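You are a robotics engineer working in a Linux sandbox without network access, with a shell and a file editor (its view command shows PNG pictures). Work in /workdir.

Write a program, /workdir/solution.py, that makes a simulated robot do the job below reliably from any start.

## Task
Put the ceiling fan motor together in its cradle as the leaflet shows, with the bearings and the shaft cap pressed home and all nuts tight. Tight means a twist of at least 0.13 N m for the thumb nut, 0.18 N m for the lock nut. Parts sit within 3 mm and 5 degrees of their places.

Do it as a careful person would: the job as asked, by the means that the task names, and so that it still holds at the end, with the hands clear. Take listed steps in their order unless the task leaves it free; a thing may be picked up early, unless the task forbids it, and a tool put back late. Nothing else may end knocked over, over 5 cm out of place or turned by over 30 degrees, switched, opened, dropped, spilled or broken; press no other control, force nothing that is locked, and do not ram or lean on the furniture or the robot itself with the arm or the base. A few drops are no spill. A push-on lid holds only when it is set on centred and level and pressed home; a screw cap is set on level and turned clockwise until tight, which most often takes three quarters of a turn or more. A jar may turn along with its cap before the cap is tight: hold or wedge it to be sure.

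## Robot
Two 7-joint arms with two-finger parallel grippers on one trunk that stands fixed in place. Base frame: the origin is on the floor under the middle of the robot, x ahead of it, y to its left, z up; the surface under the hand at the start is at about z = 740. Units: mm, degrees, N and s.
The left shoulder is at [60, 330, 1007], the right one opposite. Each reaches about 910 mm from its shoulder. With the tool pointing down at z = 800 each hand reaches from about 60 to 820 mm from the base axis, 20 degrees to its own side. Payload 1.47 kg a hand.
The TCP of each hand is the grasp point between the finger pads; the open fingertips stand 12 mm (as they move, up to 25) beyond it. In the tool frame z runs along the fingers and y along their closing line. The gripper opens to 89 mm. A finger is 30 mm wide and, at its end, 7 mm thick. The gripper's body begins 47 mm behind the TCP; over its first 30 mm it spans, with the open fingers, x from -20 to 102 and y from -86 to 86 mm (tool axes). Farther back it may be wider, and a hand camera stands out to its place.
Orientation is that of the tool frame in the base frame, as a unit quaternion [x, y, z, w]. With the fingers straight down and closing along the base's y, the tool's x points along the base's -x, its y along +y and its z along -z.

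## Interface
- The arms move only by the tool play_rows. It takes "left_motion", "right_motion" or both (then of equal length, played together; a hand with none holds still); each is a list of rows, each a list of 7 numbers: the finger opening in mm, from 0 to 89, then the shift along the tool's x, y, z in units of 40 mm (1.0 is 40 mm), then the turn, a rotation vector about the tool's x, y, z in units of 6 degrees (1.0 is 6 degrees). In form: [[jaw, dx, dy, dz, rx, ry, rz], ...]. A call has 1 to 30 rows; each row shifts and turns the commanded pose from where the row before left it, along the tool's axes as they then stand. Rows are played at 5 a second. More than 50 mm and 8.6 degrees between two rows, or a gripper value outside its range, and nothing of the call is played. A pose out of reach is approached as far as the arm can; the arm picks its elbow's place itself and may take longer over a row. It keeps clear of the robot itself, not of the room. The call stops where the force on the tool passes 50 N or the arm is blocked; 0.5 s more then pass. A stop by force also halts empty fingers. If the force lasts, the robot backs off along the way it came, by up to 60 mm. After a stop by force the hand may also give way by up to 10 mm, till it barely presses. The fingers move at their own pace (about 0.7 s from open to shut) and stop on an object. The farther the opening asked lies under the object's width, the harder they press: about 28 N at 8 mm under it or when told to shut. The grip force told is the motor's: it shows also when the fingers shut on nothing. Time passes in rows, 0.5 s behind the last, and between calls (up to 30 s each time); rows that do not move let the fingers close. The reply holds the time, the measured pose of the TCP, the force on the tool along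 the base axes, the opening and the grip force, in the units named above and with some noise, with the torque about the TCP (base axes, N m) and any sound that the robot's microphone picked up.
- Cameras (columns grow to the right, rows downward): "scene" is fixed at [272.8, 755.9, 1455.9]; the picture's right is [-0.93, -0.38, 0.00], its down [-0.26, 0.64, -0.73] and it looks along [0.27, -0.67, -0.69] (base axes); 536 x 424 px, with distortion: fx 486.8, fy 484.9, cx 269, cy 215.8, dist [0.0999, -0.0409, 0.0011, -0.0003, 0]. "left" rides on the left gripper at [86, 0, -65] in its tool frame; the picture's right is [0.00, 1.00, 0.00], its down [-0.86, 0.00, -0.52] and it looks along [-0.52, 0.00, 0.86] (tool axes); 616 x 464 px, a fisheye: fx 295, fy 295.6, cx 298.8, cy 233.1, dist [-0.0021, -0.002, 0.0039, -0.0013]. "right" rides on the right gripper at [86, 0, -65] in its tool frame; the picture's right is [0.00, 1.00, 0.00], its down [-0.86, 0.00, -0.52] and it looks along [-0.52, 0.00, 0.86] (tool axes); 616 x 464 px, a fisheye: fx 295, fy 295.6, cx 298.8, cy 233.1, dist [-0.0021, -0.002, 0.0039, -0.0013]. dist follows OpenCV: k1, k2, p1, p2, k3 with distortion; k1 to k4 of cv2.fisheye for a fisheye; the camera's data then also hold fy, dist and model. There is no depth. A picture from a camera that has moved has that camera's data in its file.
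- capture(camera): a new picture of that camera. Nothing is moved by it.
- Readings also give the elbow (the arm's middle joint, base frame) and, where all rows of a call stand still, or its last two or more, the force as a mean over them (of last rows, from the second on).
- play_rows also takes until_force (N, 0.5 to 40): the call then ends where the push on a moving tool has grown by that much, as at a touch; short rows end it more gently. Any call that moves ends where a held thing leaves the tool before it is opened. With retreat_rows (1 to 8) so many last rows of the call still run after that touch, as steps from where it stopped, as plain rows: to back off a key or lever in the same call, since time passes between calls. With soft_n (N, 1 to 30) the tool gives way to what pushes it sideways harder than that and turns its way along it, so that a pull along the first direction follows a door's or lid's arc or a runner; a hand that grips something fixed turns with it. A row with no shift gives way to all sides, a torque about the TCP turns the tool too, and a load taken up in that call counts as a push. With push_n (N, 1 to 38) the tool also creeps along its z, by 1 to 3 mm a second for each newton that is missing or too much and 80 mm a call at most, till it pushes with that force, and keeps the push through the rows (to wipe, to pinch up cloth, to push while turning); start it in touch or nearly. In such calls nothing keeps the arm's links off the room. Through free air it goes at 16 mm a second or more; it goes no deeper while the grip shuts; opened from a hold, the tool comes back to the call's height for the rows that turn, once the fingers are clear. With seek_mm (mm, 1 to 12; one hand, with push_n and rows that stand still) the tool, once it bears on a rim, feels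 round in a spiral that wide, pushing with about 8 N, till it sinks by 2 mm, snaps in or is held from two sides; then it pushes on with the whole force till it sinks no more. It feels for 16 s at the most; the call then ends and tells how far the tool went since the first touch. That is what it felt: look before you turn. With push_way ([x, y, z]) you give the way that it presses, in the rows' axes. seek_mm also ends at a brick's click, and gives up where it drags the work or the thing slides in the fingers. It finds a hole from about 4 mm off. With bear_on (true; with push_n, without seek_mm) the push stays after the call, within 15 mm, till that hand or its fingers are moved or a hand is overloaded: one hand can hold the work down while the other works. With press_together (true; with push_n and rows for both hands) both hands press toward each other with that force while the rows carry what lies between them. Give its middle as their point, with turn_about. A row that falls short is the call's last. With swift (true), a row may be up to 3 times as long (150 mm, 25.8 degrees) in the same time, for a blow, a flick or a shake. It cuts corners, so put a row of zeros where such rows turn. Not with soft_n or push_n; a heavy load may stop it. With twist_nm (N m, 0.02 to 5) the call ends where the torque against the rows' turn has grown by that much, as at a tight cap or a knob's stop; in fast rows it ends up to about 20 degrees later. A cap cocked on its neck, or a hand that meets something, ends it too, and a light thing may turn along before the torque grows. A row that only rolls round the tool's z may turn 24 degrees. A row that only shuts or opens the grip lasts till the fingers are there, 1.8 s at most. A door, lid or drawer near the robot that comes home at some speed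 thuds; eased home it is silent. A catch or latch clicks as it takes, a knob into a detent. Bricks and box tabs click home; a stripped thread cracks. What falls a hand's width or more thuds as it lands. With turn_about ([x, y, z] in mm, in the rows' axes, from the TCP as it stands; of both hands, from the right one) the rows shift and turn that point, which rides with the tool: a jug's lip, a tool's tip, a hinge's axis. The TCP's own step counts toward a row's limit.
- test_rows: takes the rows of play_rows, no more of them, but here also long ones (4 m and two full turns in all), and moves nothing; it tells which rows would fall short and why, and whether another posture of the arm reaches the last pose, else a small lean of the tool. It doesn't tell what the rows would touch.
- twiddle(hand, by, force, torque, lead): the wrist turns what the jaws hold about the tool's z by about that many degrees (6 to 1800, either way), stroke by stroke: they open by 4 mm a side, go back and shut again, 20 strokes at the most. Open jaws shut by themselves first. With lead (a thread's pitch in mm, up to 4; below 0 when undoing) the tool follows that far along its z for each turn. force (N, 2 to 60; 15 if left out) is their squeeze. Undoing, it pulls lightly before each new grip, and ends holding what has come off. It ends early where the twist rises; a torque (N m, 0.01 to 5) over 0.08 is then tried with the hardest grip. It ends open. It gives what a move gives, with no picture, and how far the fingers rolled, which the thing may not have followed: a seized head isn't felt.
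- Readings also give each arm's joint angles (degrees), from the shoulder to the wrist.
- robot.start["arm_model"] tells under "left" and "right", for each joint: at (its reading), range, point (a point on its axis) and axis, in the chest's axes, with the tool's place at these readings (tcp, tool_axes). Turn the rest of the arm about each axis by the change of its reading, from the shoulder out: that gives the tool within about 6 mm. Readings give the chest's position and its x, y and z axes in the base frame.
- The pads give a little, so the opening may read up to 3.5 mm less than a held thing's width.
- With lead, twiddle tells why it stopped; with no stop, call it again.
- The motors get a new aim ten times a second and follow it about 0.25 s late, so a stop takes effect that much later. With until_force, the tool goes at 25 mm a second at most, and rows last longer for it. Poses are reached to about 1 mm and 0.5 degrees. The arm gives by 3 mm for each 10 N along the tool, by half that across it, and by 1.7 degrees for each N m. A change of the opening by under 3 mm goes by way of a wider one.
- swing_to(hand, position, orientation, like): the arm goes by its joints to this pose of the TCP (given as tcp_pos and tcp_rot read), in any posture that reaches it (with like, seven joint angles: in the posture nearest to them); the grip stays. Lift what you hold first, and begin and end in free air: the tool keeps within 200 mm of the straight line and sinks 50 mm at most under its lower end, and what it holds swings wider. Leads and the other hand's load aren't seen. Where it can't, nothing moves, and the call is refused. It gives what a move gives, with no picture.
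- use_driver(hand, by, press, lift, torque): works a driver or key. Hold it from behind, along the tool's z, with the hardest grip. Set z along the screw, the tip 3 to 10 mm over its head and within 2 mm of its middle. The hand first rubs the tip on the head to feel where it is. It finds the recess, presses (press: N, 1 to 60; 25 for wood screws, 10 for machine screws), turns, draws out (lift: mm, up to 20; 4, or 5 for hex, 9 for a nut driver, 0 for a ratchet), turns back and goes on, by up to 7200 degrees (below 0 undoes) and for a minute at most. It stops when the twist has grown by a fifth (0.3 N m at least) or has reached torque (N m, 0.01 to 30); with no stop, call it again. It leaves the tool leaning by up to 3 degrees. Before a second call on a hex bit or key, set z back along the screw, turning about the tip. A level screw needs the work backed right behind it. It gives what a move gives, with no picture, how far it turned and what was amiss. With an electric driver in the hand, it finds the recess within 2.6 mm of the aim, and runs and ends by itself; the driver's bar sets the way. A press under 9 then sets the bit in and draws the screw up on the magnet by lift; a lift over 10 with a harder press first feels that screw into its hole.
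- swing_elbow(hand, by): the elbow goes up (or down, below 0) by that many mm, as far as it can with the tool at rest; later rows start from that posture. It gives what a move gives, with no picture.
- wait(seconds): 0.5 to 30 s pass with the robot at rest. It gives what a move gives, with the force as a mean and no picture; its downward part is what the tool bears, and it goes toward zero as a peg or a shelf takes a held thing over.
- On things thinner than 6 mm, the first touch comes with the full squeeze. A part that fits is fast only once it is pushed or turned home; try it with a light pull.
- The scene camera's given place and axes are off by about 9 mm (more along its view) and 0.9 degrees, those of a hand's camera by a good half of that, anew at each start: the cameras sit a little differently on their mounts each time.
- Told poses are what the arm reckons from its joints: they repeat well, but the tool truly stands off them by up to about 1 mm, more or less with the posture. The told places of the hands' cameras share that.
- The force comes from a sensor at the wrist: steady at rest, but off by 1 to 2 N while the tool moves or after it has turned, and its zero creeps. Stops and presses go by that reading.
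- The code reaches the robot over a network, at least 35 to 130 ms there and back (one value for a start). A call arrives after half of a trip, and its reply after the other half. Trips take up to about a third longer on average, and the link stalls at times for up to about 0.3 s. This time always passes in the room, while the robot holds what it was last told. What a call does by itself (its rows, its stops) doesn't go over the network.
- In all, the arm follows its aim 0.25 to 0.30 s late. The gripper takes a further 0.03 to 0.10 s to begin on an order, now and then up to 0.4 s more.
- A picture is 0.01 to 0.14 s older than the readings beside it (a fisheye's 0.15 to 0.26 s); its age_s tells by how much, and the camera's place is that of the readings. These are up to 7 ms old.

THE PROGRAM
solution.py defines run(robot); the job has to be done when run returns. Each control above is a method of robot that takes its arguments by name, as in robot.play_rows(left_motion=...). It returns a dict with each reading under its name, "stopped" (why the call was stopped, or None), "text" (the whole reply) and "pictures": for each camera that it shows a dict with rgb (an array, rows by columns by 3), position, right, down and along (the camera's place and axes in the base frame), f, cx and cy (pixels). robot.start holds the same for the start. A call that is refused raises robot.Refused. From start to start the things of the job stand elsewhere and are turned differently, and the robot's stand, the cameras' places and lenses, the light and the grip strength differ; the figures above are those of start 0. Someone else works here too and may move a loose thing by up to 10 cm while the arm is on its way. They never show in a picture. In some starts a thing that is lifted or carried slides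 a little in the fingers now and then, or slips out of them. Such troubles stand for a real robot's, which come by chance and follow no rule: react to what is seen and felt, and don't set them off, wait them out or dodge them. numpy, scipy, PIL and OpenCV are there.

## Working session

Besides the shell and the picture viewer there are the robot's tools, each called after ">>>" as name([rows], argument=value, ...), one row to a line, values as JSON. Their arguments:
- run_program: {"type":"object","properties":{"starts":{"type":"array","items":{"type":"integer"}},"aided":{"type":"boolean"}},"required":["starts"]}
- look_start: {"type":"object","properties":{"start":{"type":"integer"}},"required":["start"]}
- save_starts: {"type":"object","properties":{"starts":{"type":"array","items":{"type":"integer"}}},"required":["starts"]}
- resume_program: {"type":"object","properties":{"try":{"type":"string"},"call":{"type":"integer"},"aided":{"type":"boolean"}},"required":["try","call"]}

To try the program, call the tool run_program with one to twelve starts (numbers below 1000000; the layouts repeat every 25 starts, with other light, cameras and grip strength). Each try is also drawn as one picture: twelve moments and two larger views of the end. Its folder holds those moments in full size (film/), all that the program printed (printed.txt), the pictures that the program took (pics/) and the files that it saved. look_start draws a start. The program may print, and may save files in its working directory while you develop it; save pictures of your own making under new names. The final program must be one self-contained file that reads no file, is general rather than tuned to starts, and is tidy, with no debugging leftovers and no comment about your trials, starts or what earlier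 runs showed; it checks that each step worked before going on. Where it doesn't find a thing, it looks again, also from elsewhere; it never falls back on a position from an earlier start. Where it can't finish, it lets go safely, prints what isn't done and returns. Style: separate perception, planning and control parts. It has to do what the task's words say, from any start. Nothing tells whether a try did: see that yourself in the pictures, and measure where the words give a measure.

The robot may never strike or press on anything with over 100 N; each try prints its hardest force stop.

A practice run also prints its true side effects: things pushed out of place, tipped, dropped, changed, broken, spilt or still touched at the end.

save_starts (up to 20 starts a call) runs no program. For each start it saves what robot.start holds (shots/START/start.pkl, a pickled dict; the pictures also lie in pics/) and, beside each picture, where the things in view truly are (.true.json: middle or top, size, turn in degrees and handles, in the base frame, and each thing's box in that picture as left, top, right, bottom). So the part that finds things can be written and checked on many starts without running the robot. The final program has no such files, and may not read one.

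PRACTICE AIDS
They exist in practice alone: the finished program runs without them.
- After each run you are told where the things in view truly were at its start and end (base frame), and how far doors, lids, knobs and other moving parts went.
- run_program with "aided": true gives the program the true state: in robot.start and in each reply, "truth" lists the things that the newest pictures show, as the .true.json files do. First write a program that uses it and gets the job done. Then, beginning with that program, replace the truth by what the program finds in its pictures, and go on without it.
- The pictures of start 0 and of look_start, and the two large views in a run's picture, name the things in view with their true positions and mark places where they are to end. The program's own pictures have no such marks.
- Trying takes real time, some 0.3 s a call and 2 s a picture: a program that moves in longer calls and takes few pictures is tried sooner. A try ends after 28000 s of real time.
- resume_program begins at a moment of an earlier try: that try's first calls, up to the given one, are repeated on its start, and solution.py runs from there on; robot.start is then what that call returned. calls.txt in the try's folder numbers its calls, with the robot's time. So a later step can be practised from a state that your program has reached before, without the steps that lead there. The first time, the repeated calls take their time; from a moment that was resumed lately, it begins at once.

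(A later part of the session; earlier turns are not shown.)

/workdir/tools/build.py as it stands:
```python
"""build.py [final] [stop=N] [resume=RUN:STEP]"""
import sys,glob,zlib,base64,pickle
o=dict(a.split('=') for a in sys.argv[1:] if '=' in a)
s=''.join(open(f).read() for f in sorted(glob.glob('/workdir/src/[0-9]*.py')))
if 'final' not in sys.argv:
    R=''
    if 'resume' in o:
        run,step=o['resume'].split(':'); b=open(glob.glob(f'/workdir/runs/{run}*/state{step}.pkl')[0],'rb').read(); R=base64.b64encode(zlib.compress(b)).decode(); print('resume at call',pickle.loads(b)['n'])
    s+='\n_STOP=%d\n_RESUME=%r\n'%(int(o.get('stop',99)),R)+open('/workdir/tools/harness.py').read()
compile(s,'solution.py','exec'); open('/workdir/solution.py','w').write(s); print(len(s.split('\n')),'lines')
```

```bash
cd /workdir && cat src/20_view.py src/24_track.py
```

```text
# ======================================================================================
# Perception: pictures, and fitting shapes to their edges
# ======================================================================================

VIEW_RANGE = 620.0


@dataclass
class Body:
    """A shape at a pose."""
    shape: Shape
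    pose: np.ndarray

    def hides(self, points, eye, slack=0.4):
        back = inverse(self.pose)
        return self.shape.hides(transform(back, points), transform(back, eye), slack)


def sample(image, pixels):
    """Bilinear samples of an image at an array of (column, row) of any shape."""
    flat = np.asarray(pixels, np.float32).reshape(-1, 2)
    padded = np.resize(flat, (-(-len(flat) // 1000), 1000, 2))
    values = cv2.remap(image, padded, None, cv2.INTER_LINEAR, borderMode=cv2.BORDER_REPLICATE)
    return values.reshape(-1, *image.shape[2:])[:len(flat)].reshape(*pixels.shape[:-1], *image.shape[2:])


def edge_field(tone, floor):
    """Along the ridges of the edges, their direction as (cos, sin) of the doubled angle; elsewhere 0."""
    dx, dy = (cv2.Scharr(tone, cv2.CV_32F, *order, scale=1 / 32) for order in ((1, 0), (0, 1)))
    xx, yy, xy = ((a * b).sum(2) for a, b in ((dx, dx), (dy, dy), (dx, dy)))
    energy, angle = xx + yy, np.arctan2(2 * xy, xx - yy) / 2
    across = np.dstack([np.cos(angle), np.sin(angle)])
    pixels = np.dstack(np.meshgrid(np.arange(tone.shape[1]), np.arange(tone.shape[0])))
    ridge = (energy >= sample(energy, pixels + across)) & (energy > sample(energy, pixels - across))
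    doubled = np.dstack([xx - yy, 2 * xy]) * (ridge / (energy + floor ** 2))[..., None]
    return 2.2 * cv2.GaussianBlur(np.float32(doubled), (0, 0), 0.9)


class View:
    """A picture of a hand's camera with its lens, its pose and the hand that shows in it."""

    def __init__(self, picture, mount, hand):
        self.told = frame(picture["position"], np.array([picture["right"], picture["down"], picture["along"]]).T)
        self.focal = np.array([picture["f"], picture["fy"]])
        self.centre = np.array([picture["cx"], picture["cy"]])
        self.lens = np.array(picture["dist"], float)
        self.hand, self.mount, self.loads = hand, mount, []
        rgb = np.asarray(picture["rgb"], np.float32)
        self.size = np.array(rgb.shape[1::-1])
        coarse = np.dstack(np.meshgrid(np.arange(2, self.size[0], 4), np.arange(2, self.size[1], 4)))
        rays = self.rays(coarse)
        free = self.frames(coarse) & ~hand.hides(self.eye + 500 * rays.reshape(-1, 3), self.eye, -3.0).reshape(rays.shape[:2])
        ground = self.eye + rays * ((TABLE - self.eye[2]) / np.minimum(rays[..., 2:], -0.05))
        on_table = free & (abs(ground[..., 0] - 540) < 240) & (abs(ground[..., 1]) < 600)
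        on_table = coarse[on_table if on_table.sum() > 200 else free]
        self.free = self.enlarged(free)
        self.tone = cv2.GaussianBlur(np.sqrt(rgb + 8), (0, 0), 0.8)
        grain = np.linalg.norm(sample(self.tone, on_table + (1, 0)) - sample(self.tone, on_table - (1, 0)), axis=1) / 2
        self.field = edge_field(self.tone, 3.5 * max(0.02, float(np.median(grain))))
        logs = np.log(cv2.GaussianBlur(rgb, (0, 0), 0.7) + 6)
        red, green, blue = np.moveaxis(logs - np.median(sample(logs, on_table), axis=0), 2, 0)
        shade = cv2.medianBlur(np.uint8(100 * np.clip(sample(green, coarse) * free + 0.5, 0, 0.7)), 25) / 100 - 0.5
        self.colour = np.dstack([red - green, blue - green, green - self.enlarged(shade)]).astype(np.float32)

    def enlarged(self, coarse):
        return cv2.resize(coarse.astype(np.float32), tuple(map(int, self.size)))

    @property
    def pose(self):
        return self.told @ self.mount

    @property
    def eye(self):
        return place_of(self.pose)

    def seen_from(self, tool):
        """The same camera at another pose of its hand, to tell what it would show."""
        other = copy(self)
        other.told, other.hand = tool @ inverse(self.hand.pose) @ self.told, Body(self.hand.shape, tool)
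        return other

    def masked(self, load):
        """The same view, in which a held body hides what is behind it."""
        other = copy(self)
        other.loads = [load]
        return other

    def project(self, points):
        local = transform(inverse(self.pose), points)
        radius = np.hypot(local[..., 0], local[..., 1]) + 1e-9
        angle = np.minimum(np.arctan2(radius, local[..., 2]), 1.4)
        bent = angle * np.polyval([*self.lens[::-1], 1], angle * angle)
        return local[..., :2] * (bent / radius)[..., None] * self.focal + self.centre

    def rays(self, pixels):
        flat = (pixels - self.centre) / self.focal
        bent = angle = np.linalg.norm(flat, axis=-1, keepdims=True) + 1e-9
        for _ in range(3):
            angle = bent / np.polyval([*self.lens[::-1], 1], angle * angle)
        return np.concatenate([flat / bent * np.sin(angle), np.cos(angle)], axis=-1) @ self.pose[:3, :3].T

    def frames(self, pixels):
        return ((pixels > 3) & (pixels < self.size - 4)).all(-1) & (
            np.linalg.norm((pixels - self.centre) / self.focal, axis=-1) < 1.07)

    def shows(self, points, bodies=()):
        """Which of the points are in the picture and hidden neither by the hand nor by the bodies."""
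        seen = self.frames(self.project(points)) & ~self.hand.hides(points, self.eye, -1.0)
        for body in [*bodies, *self.loads]:
            seen &= ~body.hides(points, self.eye)
        return seen

    def edges(self, body, others=()):
        """The points of a body's edges that show, and the edges' normals in the picture."""
        points, tangents = body.shape.edges(transform(inverse(body.pose), self.eye))
        points, tangents = transform(body.pose, points), tangents @ body.pose[:3, :3].T
        seen = self.shows(points, [body, *others])
        points, tangents = points[seen], tangents[seen]
        along = unit(self.project(points + 0.1 * tangents) - self.project(points))
        return points, along[:, ::-1] * (1, -1)

    def agreement(self, points, normals):
        """From -1 to 1: how well the picture's edges run as these would. Leading axes are alternatives."""
        doubled = np.c_[normals[:, 0] ** 2 - normals[:, 1] ** 2, 2 * normals[:, 0] * normals[:, 1]]
        pixels = self.project(points)
        return (sample(self.field, pixels) * doubled).sum(-1) * self.frames(pixels)

    def measure(self, body, others, reach):
        """Edge points of a body, their pixel gradients, their distances to the picture's edges, and weights."""
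        points, normals = self.edges(body, others)
        if len(points) == 0:
            return points, points, np.zeros(0), np.zeros(0)
        pixels = self.project(points)
        steps = np.arange(-reach - 0.75, reach + 0.76, 0.25)
        profile = sample(self.tone, pixels[:, None] + steps[:, None] * normals[:, None])
        slope, steps = np.linalg.norm(profile[:, 4:] - profile[:, :-4], axis=2), steps[2:-2]
        peaks = (slope[:, 1:-1] >= slope[:, :-2]) & (slope[:, 1:-1] > slope[:, 2:])
        merit = peaks * np.sqrt(slope[:, 1:-1]) * np.exp(-0.5 * (steps[1:-1] / reach) ** 2)
        rows, best = np.arange(len(points)), merit.argmax(1) + 1
        before, peak, after = (slope[rows, best + k] for k in (-1, 0, 1))
        offsets = steps[best] + 0.125 * (after - before) / np.maximum(2 * peak - before - after, 1e-6)
        weights = np.clip(self.agreement(self.eye + self.rays(pixels + offsets[:, None] * normals), normals), 0, 1)
        gradients = np.stack([((self.project(points + 0.1 * axis) - pixels) * normals).sum(1) / 0.1
                              for axis in np.eye(3)], axis=1)
        found = merit.max(1) > 0
        return points[found], gradients[found], offsets[found], weights[found] ** 2


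def slide(direction, spread):
    """A freedom of a fit: a shift along a direction, expected to be about spread mm."""
    return np.r_[np.asarray(direction, float) * spread, 0, 0, 0]


def swivel(axis, spread):
    """A freedom of a fit: a turn about an axis, expected to be about spread degrees."""
    return np.r_[0, 0, 0, np.asarray(axis, float) * spread]


def displaced(pose, twist, pivot):
    return shifted(turned(pose, twist[3:], pivot), twist[:3])


def sensitivity(points, gradients, freedoms, pivot):
    return np.c_[gradients, np.radians(np.cross(points - pivot, gradients))] @ freedoms.T


def robust_step(jacobian, offsets, weights, so_far, scale):
    """The step of the parameters that meets most of the edges, each parameter being held to 0 by a unit prior."""
    step = np.zeros(len(so_far))
    for width in scale * np.array([3, 2, 1.5, 1, 1, 1]):
        trust = weights / (1 + ((offsets - jacobian @ step) / width) ** 2)
        weighted = jacobian.T * trust
        step = np.linalg.solve(weighted @ jacobian + np.eye(len(step)), weighted @ offsets - so_far)
    return step


def fit(body, views, freedoms, others=(), reaches=(3, 2, 1.5, 1.5), pivot=None):
    """The body moved within its freedoms so that its edges lie on those of the pictures."""
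    freedoms, start = np.array(freedoms), body.pose
    pivot = place_of(start) if pivot is None else pivot
    amounts = np.zeros(len(freedoms))
    for reach in reaches:
        points, gradients, offsets, weights = map(np.concatenate, zip(*(v.measure(body, others, reach) for v in views)))
        moved_pivot = pivot + (amounts @ freedoms)[:3]
        amounts += robust_step(sensitivity(points, gradients, freedoms, moved_pivot), offsets, weights, amounts, reach / 4)
        body = Body(body.shape, displaced(start, amounts @ freedoms, pivot))
    return body


def support(body, views, others=()):
    """The mean agreement of the body's edges with the pictures; 0 where too little of it shows."""
    values = [view.agreement(*edges) for view in views if len((edges := view.edges(body, others))[0])]
    return float(sum(v.sum() for v in values) / (sum(map(len, values)) + 5))


def sweep(body, views, offsets, others=()):
    """The body at the one of the given shifts where its edges agree best, and that agreement."""
    total, count = np.zeros(len(offsets)), 5
    for view in views:
        points, normals = view.edges(body, others)
        keep = slice(None, None, 1 + len(points) // 160)
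        if len(points):
            total += np.concatenate([view.agreement(points[keep] + batch[:, None], normals[keep]).sum(1)
                                     for batch in np.array_split(offsets, 1 + len(offsets) // 500)])
            count += len(points[keep])
    return Body(body.shape, shifted(body.pose, offsets[total.argmax()])), float(total.max() / count)


def grid(reach, pitch, axes=(X, Y)):
    ticks = np.arange(-round(reach / pitch), round(reach / pitch) + 1) * pitch
    return np.stack(np.meshgrid(*[ticks] * len(axes)), -1).reshape(-1, len(axes)) @ np.array(axes)


def best_yaw(body, views, angles, others=()):
    choices = [Body(body.shape, body.pose @ upright(0, 0, 0, angle)) for angle in angles]
    return max(choices, key=lambda choice: support(choice, views, others))


ON_TABLE = [slide(X, 5), slide(Y, 5), swivel(Z, 5)]


def as_seen(body, view, reach):
    """Where a camera that may sit off its told place shows the body, within a reach."""
    for width, pitch in ((reach, 1.5), (2.25, 0.75)):
        depths = grid(max(0.6 * width, 3), 3, [unit(place_of(body.pose) - view.eye)])
        body = sweep(body, [view], (grid(width, pitch) + depths[:, None]).reshape(-1, 3))[0]
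    return fit(body, [view], ON_TABLE + [slide(Z, 5)], reaches=(2, 1.5))


def calibrate(views, bodies, reach):
    """Corrects the mount that the views of one camera share, from upright bodies at known heights.

    Each view first finds the bodies on its own, within the reach. Returns them as placed anew.
    """
    own = 3 * np.array(ON_TABLE)
    spreads = np.array([slide(X, 4), slide(Y, 4), slide(Z, 8)] + [swivel(axis, 0.6) for axis in np.eye(3)])
    mount, starts = views[0].mount, [body.pose for body in bodies]
    amounts = np.zeros(6 + 3 * len(bodies))
    amounts[:6] = np.r_[place_of(mount), rotation_vector(mount)] / spreads.diagonal()
    for alone in (True, False, False, False, False):
        blocks = []
        for view, (index, body) in product(views, enumerate(bodies)):
            if np.linalg.norm(view.eye - place_of(body.pose)) > VIEW_RANGE or not view.shows(place_of(body.pose)[None]):
                continue
            seen = as_seen(body, view, reach) if alone else body
            points, gradients, offsets, weights = view.measure(seen, (), 1.5)
            moved = transform(body.pose @ inverse(seen.pose), points)
            camera = spreads @ np.kron(np.eye(2), view.pose[:3, :3].T)
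            jacobian = np.zeros((len(points), len(amounts)))
            jacobian[:, :6] = -sensitivity(moved, gradients, camera, view.eye)
            jacobian[:, 6 + 3 * index:9 + 3 * index] = sensitivity(moved, gradients, own, place_of(body.pose))
            blocks.append((jacobian, offsets + ((points - moved) * gradients).sum(1), weights))
        amounts += robust_step(*map(np.concatenate, zip(*blocks)), amounts, reach / 6 if alone else 0.4)
        mount[:] = displaced(np.eye(4), amounts[:6] @ spreads, np.zeros(3))
        bodies = [Body(body.shape, displaced(start, row @ own, place_of(start)))
                  for body, start, row in zip(bodies, starts, amounts[6:].reshape(-1, 3))]
    return bodies


# ======================================================================================
# Perception: close looks at a part, on the table, in the hand and in the assembly
# ======================================================================================

LEVEL = [slide(X, 3), slide(Y, 3), slide(Z, 0.7), swivel(Z, 3)]


def recognise(part, views, others, reach=6):
    """The upright part seen anew near its last place, turned as nearly like before as it can be."""
    seen = settle(part.kind, part.pose, views, reach, others, any_yaw=True)
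    if part.kind.period:
        change = yaw_of(seen.pose) - yaw_of(part.pose)
        seen.pose = seen.pose @ upright(0, 0, 0, wrap(change, part.kind.period) - change)
    return seen


def sharpen(part, views, others):
    """The pose of an upright part from two or more near views, which also tell its height."""
    return fit(sweep(part.body, views, grid(5, 0.5), others)[0], views, LEVEL, others, (2, 1.5, 1.5)).pose


def grip_seen(kind, grip, views):
    """A held part's pose in the tool frame as the hand's camera shows it, starting from a former one."""
    tool = views[0].hand.pose
    views, closing = [view.seen_from(tool) for view in views], tool[:3, 1]
    body = sweep(Body(kind.shape, tool @ grip), views, grid(10, 0.35, (Z,)))[0]
    freedoms = [slide(Z, 3), slide(np.cross(closing, Z), 0.3), slide(closing, 0.3), swivel(closing, 2)]
    body = fit(body, views, freedoms, pivot=transform(tool, (0, 0, fingertip(kind.hold.width) - 4)))
    return inverse(tool) @ body.pose


def shaft_tip(stator):
    return Body(SHAFT_TIP_SHAPE, stator.pose @ upright(0, 0, STATOR.height))


def stator_seen(stator, foot, views, others):
    """The stator's pose, leaning from its foot to where the views show the tip of its shaft."""
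    tip = Body(SHAFT_TIP_SHAPE, frame(foot + STATOR.height * Z))
    tip = fit(sweep(tip, views, grid(9, 0.5), others)[0], views, LEVEL[:3], others, (2, 1.5, 1.5))
    lean = np.degrees(np.cross(Z, unit(place_of(tip.pose) - foot)))
    return turned(upright(*foot, yaw_of(stator.pose)), lean, foot)


def inspect(part, views, others):
    """A part that has been let go, as the views show it near where it should be."""
    body = Body(part.kind.shape, sharpen(part, views, others))
    return Part(part.kind, body.pose, merit(body, views, others))
```

```bash
cd /workdir && cat src/22_find.py src/30_plan.py; cat tools/harness.py
```

```text
# ======================================================================================
# Perception: finding the parts on the table
# ======================================================================================

WORKSPACE = ((250.0, 950.0), (-580.0, 580.0))


@dataclass(eq=False)
class Part:
    """A part as last seen: how well it matched the pictures, from 0 to 1, and which hand looked at it closely."""
    kind: Kind
    pose: np.ndarray
    merit: float = 0.0
    witness: str = ""

    @property
    def body(self):
        return Body(self.kind.shape, self.pose)

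    @property
    def place(self):
        return place_of(self.pose)


def likeness(colours, name):
    """From 0 to 1: how well sampled colours fit a named one."""
    low, high = np.array(COLOURS[name], np.float32).T
    excess = np.maximum(np.maximum(low - colours, colours - high), 0) / np.float32((0.02, 0.02, 0.15))
    return np.exp(-0.5 * (excess * excess).sum(-1))


def paint_match(body, views, others=()):
    values = [np.zeros(1)]
    for radius, z, name in body.shape.paint:
        points = transform(body.pose, circle_points(radius, z)[0])
        for view in views:
            seen = points[view.shows(points, [body, *others])]
            if len(seen):
                values.append(likeness(sample(view.colour, view.project(seen)), name))
    return float(np.concatenate(values).mean())


def merit(body, views, others=()):
    return support(body, views, others) * (0.5 + 0.5 * paint_match(body, views, others))


def table_cells(region, pitch):
    xs, ys = (np.arange(low, high, pitch) for low, high in region)
    return np.stack(np.meshgrid(xs, ys, [0.0], indexing="ij"), -1)[:, :, 0]


def pooled(views, images, points):
    """The sum of what the views' images hold at these points, and how many of the views can tell."""
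    total = np.zeros((2, *points.shape[:-1]), np.float32)
    for view, image in zip(views, images):
        pixels = view.project(points)
        tells = view.frames(pixels) * sample(view.free, pixels) * (np.linalg.norm(points - view.eye, axis=-1) < VIEW_RANGE)
        total += sample(image, pixels) * tells, tells
    return total


def bare_table(view):
    """The pixels of the wide, smooth stretches that have the table's colour."""
    smooth = cv2.dilate(np.linalg.norm(view.field, axis=2), np.ones((3, 3))) < 0.45
    labels = ndimage.label(smooth & (likeness(view.colour, "table") > 0.3) & (view.free > 0.5))[0]
    areas = np.bincount(labels.ravel())
    areas[0] = 0
    return cv2.morphologyEx(np.float32(areas[labels] > 0.03 * labels.size), cv2.MORPH_CLOSE, np.ones((5, 5)))


class ColourMaps:
    """The mean look of level planes over a region of the table, from several views."""
    PITCH = 3.0

    def __init__(self, views, region):
        self.views, self.cells, self.planes = views, table_cells(region, self.PITCH), {}

    def ring(self, radius, z, name):
        """For each cell, how much a ring about it looks like the named colour."""
        if (z, name) not in self.planes:
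            self.planes[z, name] = pooled(self.views, [likeness(view.colour, name) for view in self.views], self.cells + z * Z)
        ticks = np.arange(-(radius // self.PITCH) - 1, radius // self.PITCH + 2) * self.PITCH
        kernel = np.clip(1 - abs(np.hypot(ticks[:, None], ticks) - radius) / self.PITCH, 0, 1)
        like, tells = (cv2.filter2D(plane, -1, kernel / kernel.sum()) for plane in self.planes[z, name])
        return like / (tells + 0.1)

    def peaks(self, kind, floor, count):
        paint = np.mean([self.ring(radius, floor + z, name) for radius, z, name in kind.shape.paint], axis=0)
        _, z, name = kind.shape.paint[0]
        around = kind.radius + 9
        score = paint * (0.1 + self.ring(around, TABLE, "table")) * (1.1 - self.ring(around, floor + z, name)) ** 2
        tops = (score == ndimage.maximum_filter(score, 9)) & (score > 0.06)
        return self.cells[tops][np.argsort(-score[tops])[:count]] + floor * Z


def good_views(views, point, count=5):
    """The views that show a point best: near ones that have it in the clear."""
    clear = [v for v in views if v.shows(point + grid(12, 12)).all() and np.linalg.norm(v.eye - point) < VIEW_RANGE]
    return sorted(clear, key=lambda view: np.linalg.norm(view.eye - point))[:count]


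def settle(kind, pose, views, reach, others=(), any_yaw=False):
    """The upright part that the views show within reach of a pose."""
    offsets = grid(reach, min(np.linalg.norm(view.eye - place_of(pose)) for view in views) / 260)
    yaws = np.arange(0, kind.period, 200 / kind.radius) if any_yaw else []
    tries = yaws if any_yaw and kind is TERMINAL else [0]
    body = max((sweep(Body(kind.shape, pose @ upright(0, 0, 0, yaw)), views, offsets, others) for yaw in tries),
               key=lambda result: result[1])[0]
    if len(yaws):
        body = best_yaw(body, views[:3], yaws, others)
    body = fit(body, views, ON_TABLE, others, (2, 1.5, 1.5))
    return Part(kind, body.pose, merit(body, views, others))


def candidates(kind, maps):
    found = []
    for floor in kind.floors:
        for point in maps.peaks(kind, floor, 3 if kind.radius > 30 else 9):
            if views := good_views(maps.views, point + kind.shape.paint[0][1] * Z):
                found.append(settle(kind, frame(point), views, 5 + kind.radius / 8, any_yaw=True))
    return sorted(found, key=lambda part: -part.merit)


def find_parts(views, wanted, known=(), region=WORKSPACE, least=0.25):
    """The best matches for a list of kinds, that keep clear of each other and of the known parts."""
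    maps, found = ColourMaps(views, region), []
    for part in sorted((c for kind in dict.fromkeys(wanted) for c in candidates(kind, maps)), key=lambda c: -c.merit):
        vacant = sum(kind is part.kind for kind in wanted) > sum(other.kind is part.kind for other in found)
        apart = all(span(part.place, other.place) > 0.7 * (part.kind.radius + other.kind.radius)
                    for other in [*found, *known])
        if vacant and apart and part.merit > least:
            found.append(part)
    return found


class Relief:
    """An upper bound of the height of whatever stands on the table, the known parts left out.

    A point is free where a view sees bare table behind it. What no view sees past is taken
    to rise away from the robot as the leaning leaflets do.
    """
    PITCH = 5.0
    REGION = ((150.0, 1100.0), (-700.0, 700.0))
    LEVELS = (0, 15, 30, 50, 75, 105, 140)
    LEAFLET_FOOT = 795.0

    def __init__(self, views, parts):
        cells = table_cells(self.REGION, self.PITCH)
        heights, masks = np.full(cells.shape[:2], 300.0), [bare_table(view) for view in views]
        for level in self.LEVELS[::-1]:
            bare, tells = pooled(views, masks, cells + (TABLE + level) * Z)
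            heights[(bare > 0.15 * tells) & (bare > 0.6)] = level
        offsets = [np.linalg.norm(cells - part.place * (1, 1, 0), axis=2) for part in parts]
        for part, offset in zip(parts, offsets):
            heights[offset < part.kind.radius + 14] = 0
        xs = cells[:, 0, 0]
        heights[xs < WORKSPACE[0][0] + 40] = 0
        heights = ndimage.grey_opening(heights, 3)
        covered = ndimage.binary_closing((heights[(xs > 810) & (xs < 980)] > 0).mean(0) > 0.4, np.ones(7))
        heights[np.ix_(xs > self.LEAFLET_FOOT, covered)] = 300
        for row in range(1, len(heights)):
            heights[row] = np.minimum(heights[row], heights[row - 1] + 2.4 * self.PITCH + 20 * (heights[row - 1] == 0))
        for part, offset in zip(parts, offsets):
            if part.kind is STATOR and part.place[2] > TABLE + 5:
                heights[offset < 44] = 20
        self.heights, self.widened = heights, {}

    def tops(self, points, margin):
        """The greatest height within a margin of each point; very low over bare table."""
        if margin not in self.widened:
            ticks = np.arange(-int(margin / self.PITCH) - 1, int(margin / self.PITCH) + 2) * self.PITCH
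            wide = ndimage.maximum_filter(self.heights, footprint=np.hypot(ticks[:, None], ticks) <= margin)
            self.widened[margin] = np.where(wide > 0, TABLE + wide, -1e3)
        cells = np.rint((points[..., :2] - np.array(self.REGION)[:, 0]) / self.PITCH).astype(int)
        rows, columns = np.moveaxis(np.clip(cells, 0, np.array(self.heights.shape) - 1), -1, 0)
        return self.widened[margin][rows, columns]


# ======================================================================================
# Planning: reach, room, grasps and routes
# ======================================================================================

APPROACH_PLAY = 16
RELEASE_PLAY = 9
LOOK_RISE = 60
YAWS = np.arange(0, 360, 15.0)


class Kinematics:
    """An arm's joints, solved with the elbow near the upright plane through the shoulder."""
    EASE = np.array([1, 1, 0.2, 1, 1, 1, 1])

    def __init__(self, model, chest):
        self.zero, self.limits = np.array(model["at"]), np.array(model["range"])
        self.points = transform(chest, model["point"])
        self.axes = unit(np.array(model["axis"]) @ chest[:3, :3].T)
        axes = Rotation.from_matrix(np.array(model["tool_axes"]).T).as_matrix()
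        self.tool, self.shoulder = chest @ frame(model["tcp"], axes), self.points[0]
        self.length = np.linalg.norm(np.diff(self.points[[0, 3, 4]], axis=0), axis=1).sum()

    def forward(self, joints):
        """The tool's pose, and each joint's point and axis."""
        pose, points, axes = np.eye(4), [], []
        for point, axis, angle in zip(self.points, self.axes, joints - self.zero):
            points.append(pose[:3, :3] @ point + pose[:3, 3])
            axes.append(pose[:3, :3] @ axis)
            pose = pose @ turned(np.eye(4), axis * angle, point)
        return pose @ self.tool, np.array(points), np.array(axes)

    def easy_yaw(self, place):
        """The hand's yaw at a place that leaves the last joint in the middle of its range."""
        return bearing(place - self.shoulder) + 180

    def roll(self, pose):
        return wrap(hand_yaw(pose) - self.easy_yaw(place_of(pose)))

    def solve(self, pose):
        """Joint angles for a tool pose and the mm of reach left over, or None."""
        goal = place_of(pose)
        if np.linalg.norm(goal - 247 * pose[:3, 2] - self.shoulder) > self.length + 80:
            return None
        joints = np.array([bearing(goal - self.shoulder) * self.axes[0, 2], 20, 0, 90, 0, 70,
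                           -self.roll(pose) * self.axes[6] @ self.tool[:3, 2]])
        for _ in range(25):
            tool, points, axes = self.forward(joints)
            error = np.r_[(goal - place_of(tool)) / 300, cv2.Rodrigues(pose[:3, :3] @ tool[:3, :3].T)[0].ravel()]
            if np.linalg.norm(error) < 2e-3:
                spare = self.length - np.linalg.norm(points[4] - self.shoulder)
                return (joints, spare) if self.leeway(joints) > 0 else None
            jacobian = np.c_[np.cross(axes, place_of(tool) - points) / 300, axes].T * self.EASE
            damping = 1e-4 + 0.05 * min(error @ error, 1)
            joints += np.degrees(self.EASE * (np.linalg.solve(jacobian @ jacobian.T + damping * np.eye(6), error) @ jacobian))
        return None

    def leeway(self, joints):
        return min((joints - self.limits[:, 0]).min(), (self.limits[:, 1] - joints).min())

    def strain(self, pose):
        """A cost for a stretched or folded arm and a straight or far rolled wrist; infinite out of reach."""
        joints, spare = self.solve(pose) or (None, 0)
        if spare < 7 or self.leeway(joints) < 7:
            return np.inf
        excesses = np.maximum([35 - spare, joints[3] - 145, 25 - joints[5]], 0)
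        return excesses @ excesses / 400 + (joints[6] / 150) ** 4


class Room:
    """What the hands have to keep clear of: the relief and the parts."""
    CROWDING = ((20, 0.0), (14, 0.3), (9, 0.8), (5, 2.0), (2.5, 5.0), (0.5, 12.0))

    def __init__(self, relief, parts):
        self.relief, self.parts = relief, parts

    def columns(self, without):
        """Upright tubes (x, y, bore, radius, top) that enclose the parts."""
        found = []
        for part in self.parts:
            if part not in without:
                for x, y, bore, radius, top in (solid.column() for solid in part.kind.shape.solids):
                    x, y, top = transform(part.pose, (x, y, top))
                    found.append((x, y, bore, radius, top))
        return found

    def lift(self, points, beside, above, without=()):
        """How far clouds of points must rise to keep the margins beside and above everything."""
        tops = self.relief.tops(points, beside)
        low, high = points.reshape(-1, 3).min(0), points.reshape(-1, 3).max(0)
        for x, y, bore, radius, top in self.columns(without):
            reach = radius + beside
            if top + above > low[2] and low[0] - reach < x < high[0] + reach and low[1] - reach < y < high[1] + reach:
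                distance = np.hypot(points[..., 0] - x, points[..., 1] - y)
                tops = np.maximum(tops, np.where((distance < reach) & (distance >= bore - beside), top, -1e3))
        return np.maximum((tops + above - points[..., 2]).max(-1), 0)

    def crowding(self, tool, opening, without=()):
        """A cost for how near the hand comes to anything; infinite if it would touch."""
        points = transform(tool, hand_points(round(opening), 7))
        return next((cost for margin, cost in self.CROWDING if self.lift(points, margin, 1.5, without) == 0), np.inf)


def grip_on(hold, yaw, lean):
    """The tool's pose in the frame of the part it holds. A leaning hand takes it with its lower corner."""
    turn = pointing_down(yaw, lean)
    behind = 10 - 0.15 * lean if lean else 15
    corner = behind * heading(yaw) + max(hold.contact - behind * np.tan(np.radians(lean)), hold.lowest) * Z
    return frame(corner - turn @ (-15, 0, fingertip(hold.width)) + hold.aside * turn[:, 1], turn)


def burden(opening, part=None, grip=None):
    """Points on the hand and on what it holds, in the tool frame."""
    points = [hand_points(round(opening), 14)]
    if part:
        points += [transform(grip, solid.surface(12)) for solid in part.kind.shape.solids]
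    return np.vstack(points)


@dataclass
class Transfer:
    """A way to move a part: the hand, its pose in the part's frame, and the turn of the part at its goal."""
    side: str
    hand: np.ndarray
    turn: float
    cost: float


class Planner:
    def __init__(self, kinematics, room):
        self.kinematics, self.room = kinematics, room

    def cost(self, side, tool, opening, rise, without=()):
        """The cost of a hand standing at a pose that it comes down to from higher up."""
        arm = self.kinematics[side]
        across = -tool[1, 3] * SIDES[side]
        if across > 210:
            return np.inf
        strain = arm.strain(raised(tool, rise)) + max(0, across - 60) / 100
< truncated lines 319-331 >
...old.yaws or YAWS]
                if kind.hold.aside:
                    hands += [shifted(hand, -2 * hold.aside * hand[:3, 1]) for hand in hands]
                endings = {}
                for index, hand in enumerate(hands):
                    start = self.cost(side, part.pose @ hand, hold.width + APPROACH_PLAY, LOOK_RISE + 8, [part])
                    for turn in turns if start < np.inf else ():
                        key = (index >= len(YAWS), round(hand_yaw(hand) + turn) % 360)
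                        tool = release @ upright(0, 0, 0, turn) @ hand
                        if key not in endings:
                            endings[key] = self.cost(side, tool, hold.width + RELEASE_PLAY, hover, [part])
                        rolled = abs(self.kinematics[side].roll(tool) - self.kinematics[side].roll(part.pose @ hand))
                        cost = start + endings[key] + rolled / 200 + lean / (6 if hold.aside else 20)
                        if cost < np.inf:
                            ways.append(Transfer(side, hand, turn, cost))
        return sorted(ways, key=lambda way: way.cost)

    def open_places(self, part):
        """Poses on the table where a part would stand in the clear and within easy reach, the best first."""
        spots = table_cells(((420, 701), (-400, 401)), 20).reshape(-1, 3) + TABLE * Z
        spots = spots[np.argsort(np.linalg.norm(spots - 0.7 * part.place - 0.3 * np.array([500, 0, TABLE]), axis=1))]
        spots = spots[np.linalg.norm(spots - part.place, axis=1) > 30]
        return [upright(*spot, yaw_of(part.pose)) for margin in (50, 25, 10)
                for spot in spots[self.room.lift(spots[:, None], part.kind.radius + margin, 0, [part]) == 0][:3]]

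    def stances(self, pose, hold, without):
        """The (cost, side, tool pose) in which a hand can work on a part that stays in place, the best first."""
        tools = [pose @ grip_on(hold, yaw, lean) for yaw in YAWS for lean in hold.leans]
        found = [(self.cost(side, tool, hold.width, LOOK_RISE, without), side, tool)
                 for side in self.kinematics for tool in tools]
        return sorted((stance for stance in found if stance[0] < np.inf), key=lambda stance: stance[0])

    def stroke(self, side, tool, outward=None):
        """The longest clockwise roll that a hand has room for at a tool's place: its first pose and its angle.

        If a bearing is given, the camera keeps to that side.
        """
        arm, place = self.kinematics[side], place_of(tool)
        yaws = arm.easy_yaw(place) + np.arange(-150, 151, 10)
        if outward is not None:
            yaws = yaws[abs(wrap(yaws + 180 - outward)) <= 70]
        yaws = [yaw for yaw in yaws if arm.strain(frame(place + LOOK_RISE * Z, pointing_down(yaw))) < np.inf]
        run = max(np.split(yaws, np.flatnonzero(np.diff(yaws) > 11) + 1), key=len)[-23:]
        return (frame(place, pointing_down(run[-1])), run[-1] - run[0]) if len(run) else (tool, 0)

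    def brakes(self, carrier):
        """The (cost, side, bearing, tool pose) in which shut fingers can bear on the carrier's rim, the best first."""
        found = []
        for side, sign in SIDES.items():
            for angle in sign * np.array([113, 103, 123, 93, 133]):
                along = -heading(angle) * np.sin(np.radians(60)) - Z * np.cos(np.radians(60))
                across = sign * np.cross(heading(angle), Z)
                closing = np.cross(along, across)
                tips = carrier.place + 45 * heading(angle) + 3 * Z + 7 * closing * np.sign(closing[2])
                tool = frame(tips - fingertip(0) * along, np.array([across, closing, along]).T)
                cost = self.cost(side, tool, 0, LOOK_RISE, [carrier]) + abs(abs(angle) - 113) / 50
                found.append((cost, side, angle, tool))
        return sorted((brake for brake in found if brake[0] < np.inf), key=lambda brake: brake[0])

    def clear_of_all(self, tool, points):
        """The tool's pose raised until the points can move sideways over what is near."""
        return raised(tool, float(self.room.lift(transform(tool, points), 14, 15)))

    def lookouts(self, side, hover, points, worth):
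        """Two poses to the left and right of a hovering one, or a little higher, that are worth most as viewpoints."""
        yaw, best = hand_yaw(hover), []
        for sign in (1, -1):
            choices = [(0, hover)]
            for ahead, aside in product((0, 35, 70), (30, 55, 85, 115)):
                offset = ahead * heading(yaw) + sign * aside * heading(yaw + 90)
                clouds = transform(hover, points) + np.linspace(0, 1, 7)[:, None, None] * offset
                rise = self.room.lift(clouds, 10, 10).max()
                tool = shifted(hover, offset + rise * Z)
                if rise < 45 and self.kinematics[side].strain(tool) < np.inf:
                    choices.append((worth(tool) / (1 + (np.linalg.norm(offset) + 3 * rise) / 150), tool))
            best.append(max(choices, key=lambda choice: choice[0])[1])
        return best

    def route(self, side, start, goal, points, floor, without=()):
        """Poses from above the start to above the goal, as low as floor and the room allow; None if there is none."""
        middle = (place_of(start) + place_of(goal)) / 2
        across = np.cross(unit((place_of(goal) - place_of(start)) * (1, 1, 0)), Z)
        vias = [middle + offset * across for offset in (0, 70, -70, 150, -150, 240, -240)]
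        vias.append((middle + self.kinematics[side].shoulder * 0.4) / 1.4)
        routes = [self.heights(self.sweep_path(side, start, via, goal), points, floor, without) for via in vias]
        for poses in sorted(routes, key=route_cost):
            if all(self.kinematics[side].solve(pose) for pose in poses[::2] + poses[-1:]):
                return poses
        return None

    def sweep_path(self, side, start, via, goal):
        """A level curve through a point, along which the wrist rolls within its range."""
        arm, a, b = self.kinematics[side], place_of(start), place_of(goal)
        yaws = [hand_yaw(start), hand_yaw(goal)]
        slants = [rotation(-Z * yaw) @ pose[:3, :3] for yaw, pose in zip(yaws, (start, goal))]
        yaws = [arm.easy_yaw(place_of(pose)) + arm.roll(pose) for pose in (start, goal)]
        slant = rotation_vector(slants[1] @ slants[0].T)
        count = int(max((span(a, via) + span(via, b)) / 15, abs(yaws[1] - yaws[0]) / 7, np.linalg.norm(slant) / 5)) + 2
        return [frame(a + t * (b - a) + 4 * t * (1 - t) * (via - (a + b) / 2) * (1, 1, 0),
                      rotation(Z * (yaws[0] + t * (yaws[1] - yaws[0]))) @ rotation(t * slant) @ slants[0])
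                for t in np.linspace(0, 1, count)]

    def heights(self, poses, points, floor, without):
        clouds = np.array([transform(pose, points) for pose in poses])
        places = np.array([place_of(pose) for pose in poses])
        run = np.r_[0, np.cumsum(np.linalg.norm(np.diff(places[:, :2], axis=0), axis=1) + 2)]
        sunk = np.maximum(clouds[..., 2].min(1) - TABLE - 20, 0)
        clouds[..., 2] -= sunk[:, None]
        least = places[:, 2] - sunk + self.room.lift(clouds, 16, 14, without)
        level = places[:, 2] - clouds[..., 2].min(1) - sunk + floor
        least = np.maximum(least, np.minimum(level, np.minimum(places[0, 2] + 20 + run, places[-1, 2] + run[-1] - run)))
        least[[0, -1]] = np.maximum(least, places[:, 2])[[0, -1]]
        least = (least - 1.2 * np.maximum(abs(run[:, None] - run) - 20, 0)).max(1)
        return [raised(pose, z - pose[2, 3]) for pose, z in zip(poses, least)]


def route_cost(poses):
    places = np.array([place_of(pose) for pose in poses])
    steps = np.linalg.norm(np.diff(places, axis=0), axis=1)
    return steps.sum() + (steps * (places[1:, 2] - TABLE)).sum() / 150


def seat_pose(seat, reference, height):
    """A part's pose at a height over its seat, from the pose of the part it is placed by."""
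    up = reference[:3, 2]
    place = transform(reference, (*seat.at, 0)) + up / up[2] * (TABLE + height - reference[2, 3])
    return upright(*place, CARRIER_YAW if seat.kind is CARRIER else yaw_of(reference))


def way_down(seat, goal, mouth):
    """A part's poses on its way down: past the mouth of its seat or the shaft's tip, and a little beyond its goal."""
    corners = [(mouth, seat.entry + 6), (mouth, seat.entry - 8), (place_of(goal), seat.rest + 18)]
    corners = corners[:3 if seat.entry - seat.rest > 28 else 1] + [(corners[-1][0], seat.rest - 4)]
    places = [np.array([*at[:2], goal[2, 3] + height - seat.rest]) for at, height in corners]
    legs = [np.linspace(a, b, 2 + int((a[2] - b[2]) / 40))[1:] for a, b in zip(places, places[1:])]
    return [frame(place, goal[:3, :3]) for place in np.vstack([places[0], *legs])]


# ---------------- development harness ----------------
import pickle as _pk, sys as _sys, time as _tm, traceback as _tb, base64 as _b64, zlib as _zl, resource as _rs, io as _io
np.set_printoptions(suppress=True, linewidth=250, precision=1)
_log = open('log.txt', 'w', buffering=1)
_S = dict(n=0, t=0, truth=[], looks=[], ind=0)
_KINDS = {k.name: k for k in (BASE, RED, RING, STATOR, BLUE, COVER, THUMB, CARRIER, LOCK, TERMINAL, CAPACITOR, CANOPY, CAP)}
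_TN = {'stator': 'wound fan stator', 'carrier': 'capacitor carrier', 'capacitor': 'round capacitor'}
def _L(*a): print('%4d %6.1f' % (_S['n'], _S['t']), *a, file=_log)
def _P(p): return '(%.1f %.1f %.1f y%.1f t%.1f)' % (*p[:3, 3], yaw_of(p), tilt_of(p))
def _T(kind, near):
    c = [t for t in _S['truth'] if t['name'] == _TN.get(kind.name, kind.name)]
    if not c: return ''
    t = min(c, key=lambda t: span(t['centre'], near)); p = np.array(t['centre'], float); y = t['yaw']
    if kind in (BASE, COVER): y += 90; p = p - 9.5 * heading(y)
    if kind is CARRIER: y += 180
    return 'TRUE(%.1f %.1f %.0f..%.0f y%.0f t%.0f)' % (p[0], p[1], *t['foot_top_z'], wrap(y), t['tilt'])
class _Spy:
    def __init__(s, r): s.r = r; s.start = r.start; s.Refused = r.Refused
    def __getattr__(s, name):
        def f(**k):
            _S['n'] += 1
            r = getattr(s.r, name)(**k); _S['t'] = r.get('time', _S['t'])
            if name == 'capture': _S['truth'] = r.get('truth', [])
            return r
        return f
_call = Arm.call
def _lcall(s, control, **k):
    try: _call(s, control, **k)
    finally:
        rows = k.get(s.side + '_motion'); o = {a: (round(b, 2) if isinstance(b, float) else b) for a, b in k.items() if a not in (s.side + '_motion', 'push_way', 'hand', 'position', 'orientation', 'like')}
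        tx = ' / '.join(l for l in s.text.split('\n') if not l.startswith(('time', 'left_', 'right_', 'chest', 'truth')) and 'joints allow' not in l)
        if control != 'wait' or tx:
            _L('  .', s.side[0], _sys._getframe(2).f_code.co_name if rows else control, len(rows) if rows else '', o or '', '%.1f %.1f %.1f y%.1f l%.0f' % (*s.pose[:3, 3], hand_yaw(s.pose), 180 - tilt_of(s.pose)), 'o%.1f' % s.opening, 'F', s.force, 'J%d,%d,%d' % tuple(s.joints[:3]) if _sys._getframe(2).f_code.co_name == 'follow' else '', tx.split('; the commanded')[0][:230])
Arm.call = _lcall
_look = Arm.look
def _llook(s):
    v = _look(s); v.n = _S['n']
    _S['looks'].append(dict(n=_S['n'], side=s.side, pose=s.pose, opening=s.opening, mount=s.mount, truth=_S['truth']))
    _pk.dump(_S['looks'], open('looks.pkl', 'wb')); return v
Arm.look = _llook
def _wrapf(name, show):
    f = globals()[name]
    def g(*a, **k):
        r = f(*a, **k); _L(name, show(r, *a)); return r
    globals()[name] = g
def _N(views): return [getattr(v, 'n', 0) for v in views]
_wrapf('recognise', lambda r, p, v, *a: '%s %s was %s now %s m%.2f %s' % (p.kind.name, _N(v), _P(p.pose), _P(r.pose), r.merit, _T(p.kind, r.place)))
_wrapf('sharpen', lambda r, p, v, o: '%s %s was %s now %s s%.2f %s' % (p.kind.name, _N(v), _P(p.pose), _P(r), support(Body(p.kind.shape, r), v, o), _T(p.kind, r[:3, 3])))
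_wrapf('grip_seen', lambda r, k, g, v: '%s %s was %s now %s s%.2f %s' % (k.name, _N(v), _P(v[-1].hand.pose @ g), _P(v[-1].hand.pose @ r), support(Body(k.shape, v[-1].hand.pose @ r), v[-1:]), _T(k, v[-1].hand.pose[:3, 3])))
_wrapf('stator_seen', lambda r, p, f, v, o: '%s tip %s s%.2f %s' % (_P(r), transform(r, (0, 0, 150)), support(shaft_tip(Part(STATOR, r)), v, o), _T(STATOR, f)))
_wrapf('inspect', lambda r, p, v, o: '%s %s want %s seen %s m%.2f %s' % (p.kind.name, _N(v), _P(p.pose), _P(r.pose), r.merit, _T(p.kind, r.place)))
_wrapf('find_parts', lambda r, *a: '; '.join('%s %.0f,%.0f m%.2f' % (p.kind.name, *p.place[:2], p.merit) for p in r))
def _wrapm(cls, name, show):
    f = getattr(cls, name)
    def g(*a, **k):
        _L('#', name, show(*a)); return f(*a, **k)
    setattr(cls, name, g)
_wrapm(Cell, 'pick', lambda c, arm, p, h: '%s %s lean %.0f' % (p.kind.name, arm.side, 180 - tilt_of(h)))
_wrapm(Assembly, 'lower', lambda s, arm, seat, poses, stop: '%s .. %s stop %.1f, tool-foot %.1f' % (_P(poses[0]), _P(poses[-1]), stop, arm.pose[2, 3] - (arm.pose @ s.cell.loads[arm.side].grip)[2, 3]))
for _n in ('press_home', 'tighten_thumb_nut', 'tighten_lock_nut', 'turn_carrier'): _wrapm(Assembly, _n, lambda *a: '')
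for _n in ('withdraw', 'search', 'put_back', 'relocate'): _wrapm(Cell, _n, lambda *a: '')
def _state(c):
    pp = lambda L: [(p.kind.name, p.pose, p.merit) for p in L]
    return dict(loose=pp(c.loose), built=pp(c.built), relief=c.relief.heights.astype(np.float32), mounts={s: a.mount for s, a in c.arms.items()}, parked=c.parked, start={k: v for k, v in c.arms['left'].robot.start.items() if k in ('arm_model', 'chest position', 'chest axes')}, n=_S['n'], jaws={s: a.jaw for s, a in c.arms.items()})
_step = Assembly.step
def _lstep(s, seat):
    i = SEATS.index(seat); _L('=== STEP', i, seat.kind.name, 'cpu %.0f mem %d' % (_tm.process_time(), _rs.getrusage(0).ru_maxrss / 1024), _tm.ctime()[11:19])
    if i >= _STOP: raise Setback('dev stop')
    _pk.dump(_state(s.cell), open('state%d.pkl' % i, 'wb')); _step(s, seat)
Assembly.step = _lstep
def print(*a, file=None, _p=print):
    _p(*a, file=file)
    if file is None: _L('!!!', *a)
_run = run
def run(robot):
    spy = _Spy(robot)
    try:
        if not _RESUME: return _run(spy)
        st = _pk.loads(_zl.decompress(_b64.b64decode(_RESUME))); spy.start = {**robot.start, **st['start']}; _S['n'] = st['n']
        def acq(c):
            c.loose, c.built = ([Part(_KINDS[k], p, m) for k, p, m in st[L]] for L in ('loose', 'built')); c.relief.heights = st['relief']; c.parked = st['parked']
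            for s, a in c.arms.items(): a.mount[:] = st['mounts'][s]; a.jaw = st['jaws'][s]; c.look(a)
        Cell.get_acquainted = acq
        step = Assembly.step
        Assembly.step = lambda s, seat: step(s, seat) if SEATS.index(seat) >= len(st['built']) - 1 else None
        _run(spy)
    except Exception:
        _tb.print_exc(file=_log); print('CRASH', _tb.format_exc()[-400:])
    finally:
        _L('=== END cpu %.0f' % _tm.process_time(), _tm.ctime()[11:19])
```

```bash
cd /workdir && python3 tools/build.py && python3 -m py_compile solution.py && python3 -m pyflakes solution.py 2>/dev/null | head; cat tools/seg.sh
```

```text
1977 lines
#!/bin/bash
# seg.sh RUN from to [grep -v pattern]
awk -v a=$2 -v b=$3 '$1>=a && $1<=b' /workdir/runs/$1/log.txt | grep -v "${4:-XXXX}" | sed 's/stopped in row/@/; s/(left hand): //; s/(right hand): //; s/the torque grew by the amount asked/TORQUE/; s/the force on the tool changed by as much as was asked/FORCE/; s/the twist at the wrist rose to the torque asked/TIGHT/; s/until_force/uf/; s/ tool went since the first touch//; s/it sank and bears again, or is held from two sides/SANK/; s/  */ /g' | cut -c1-200
```

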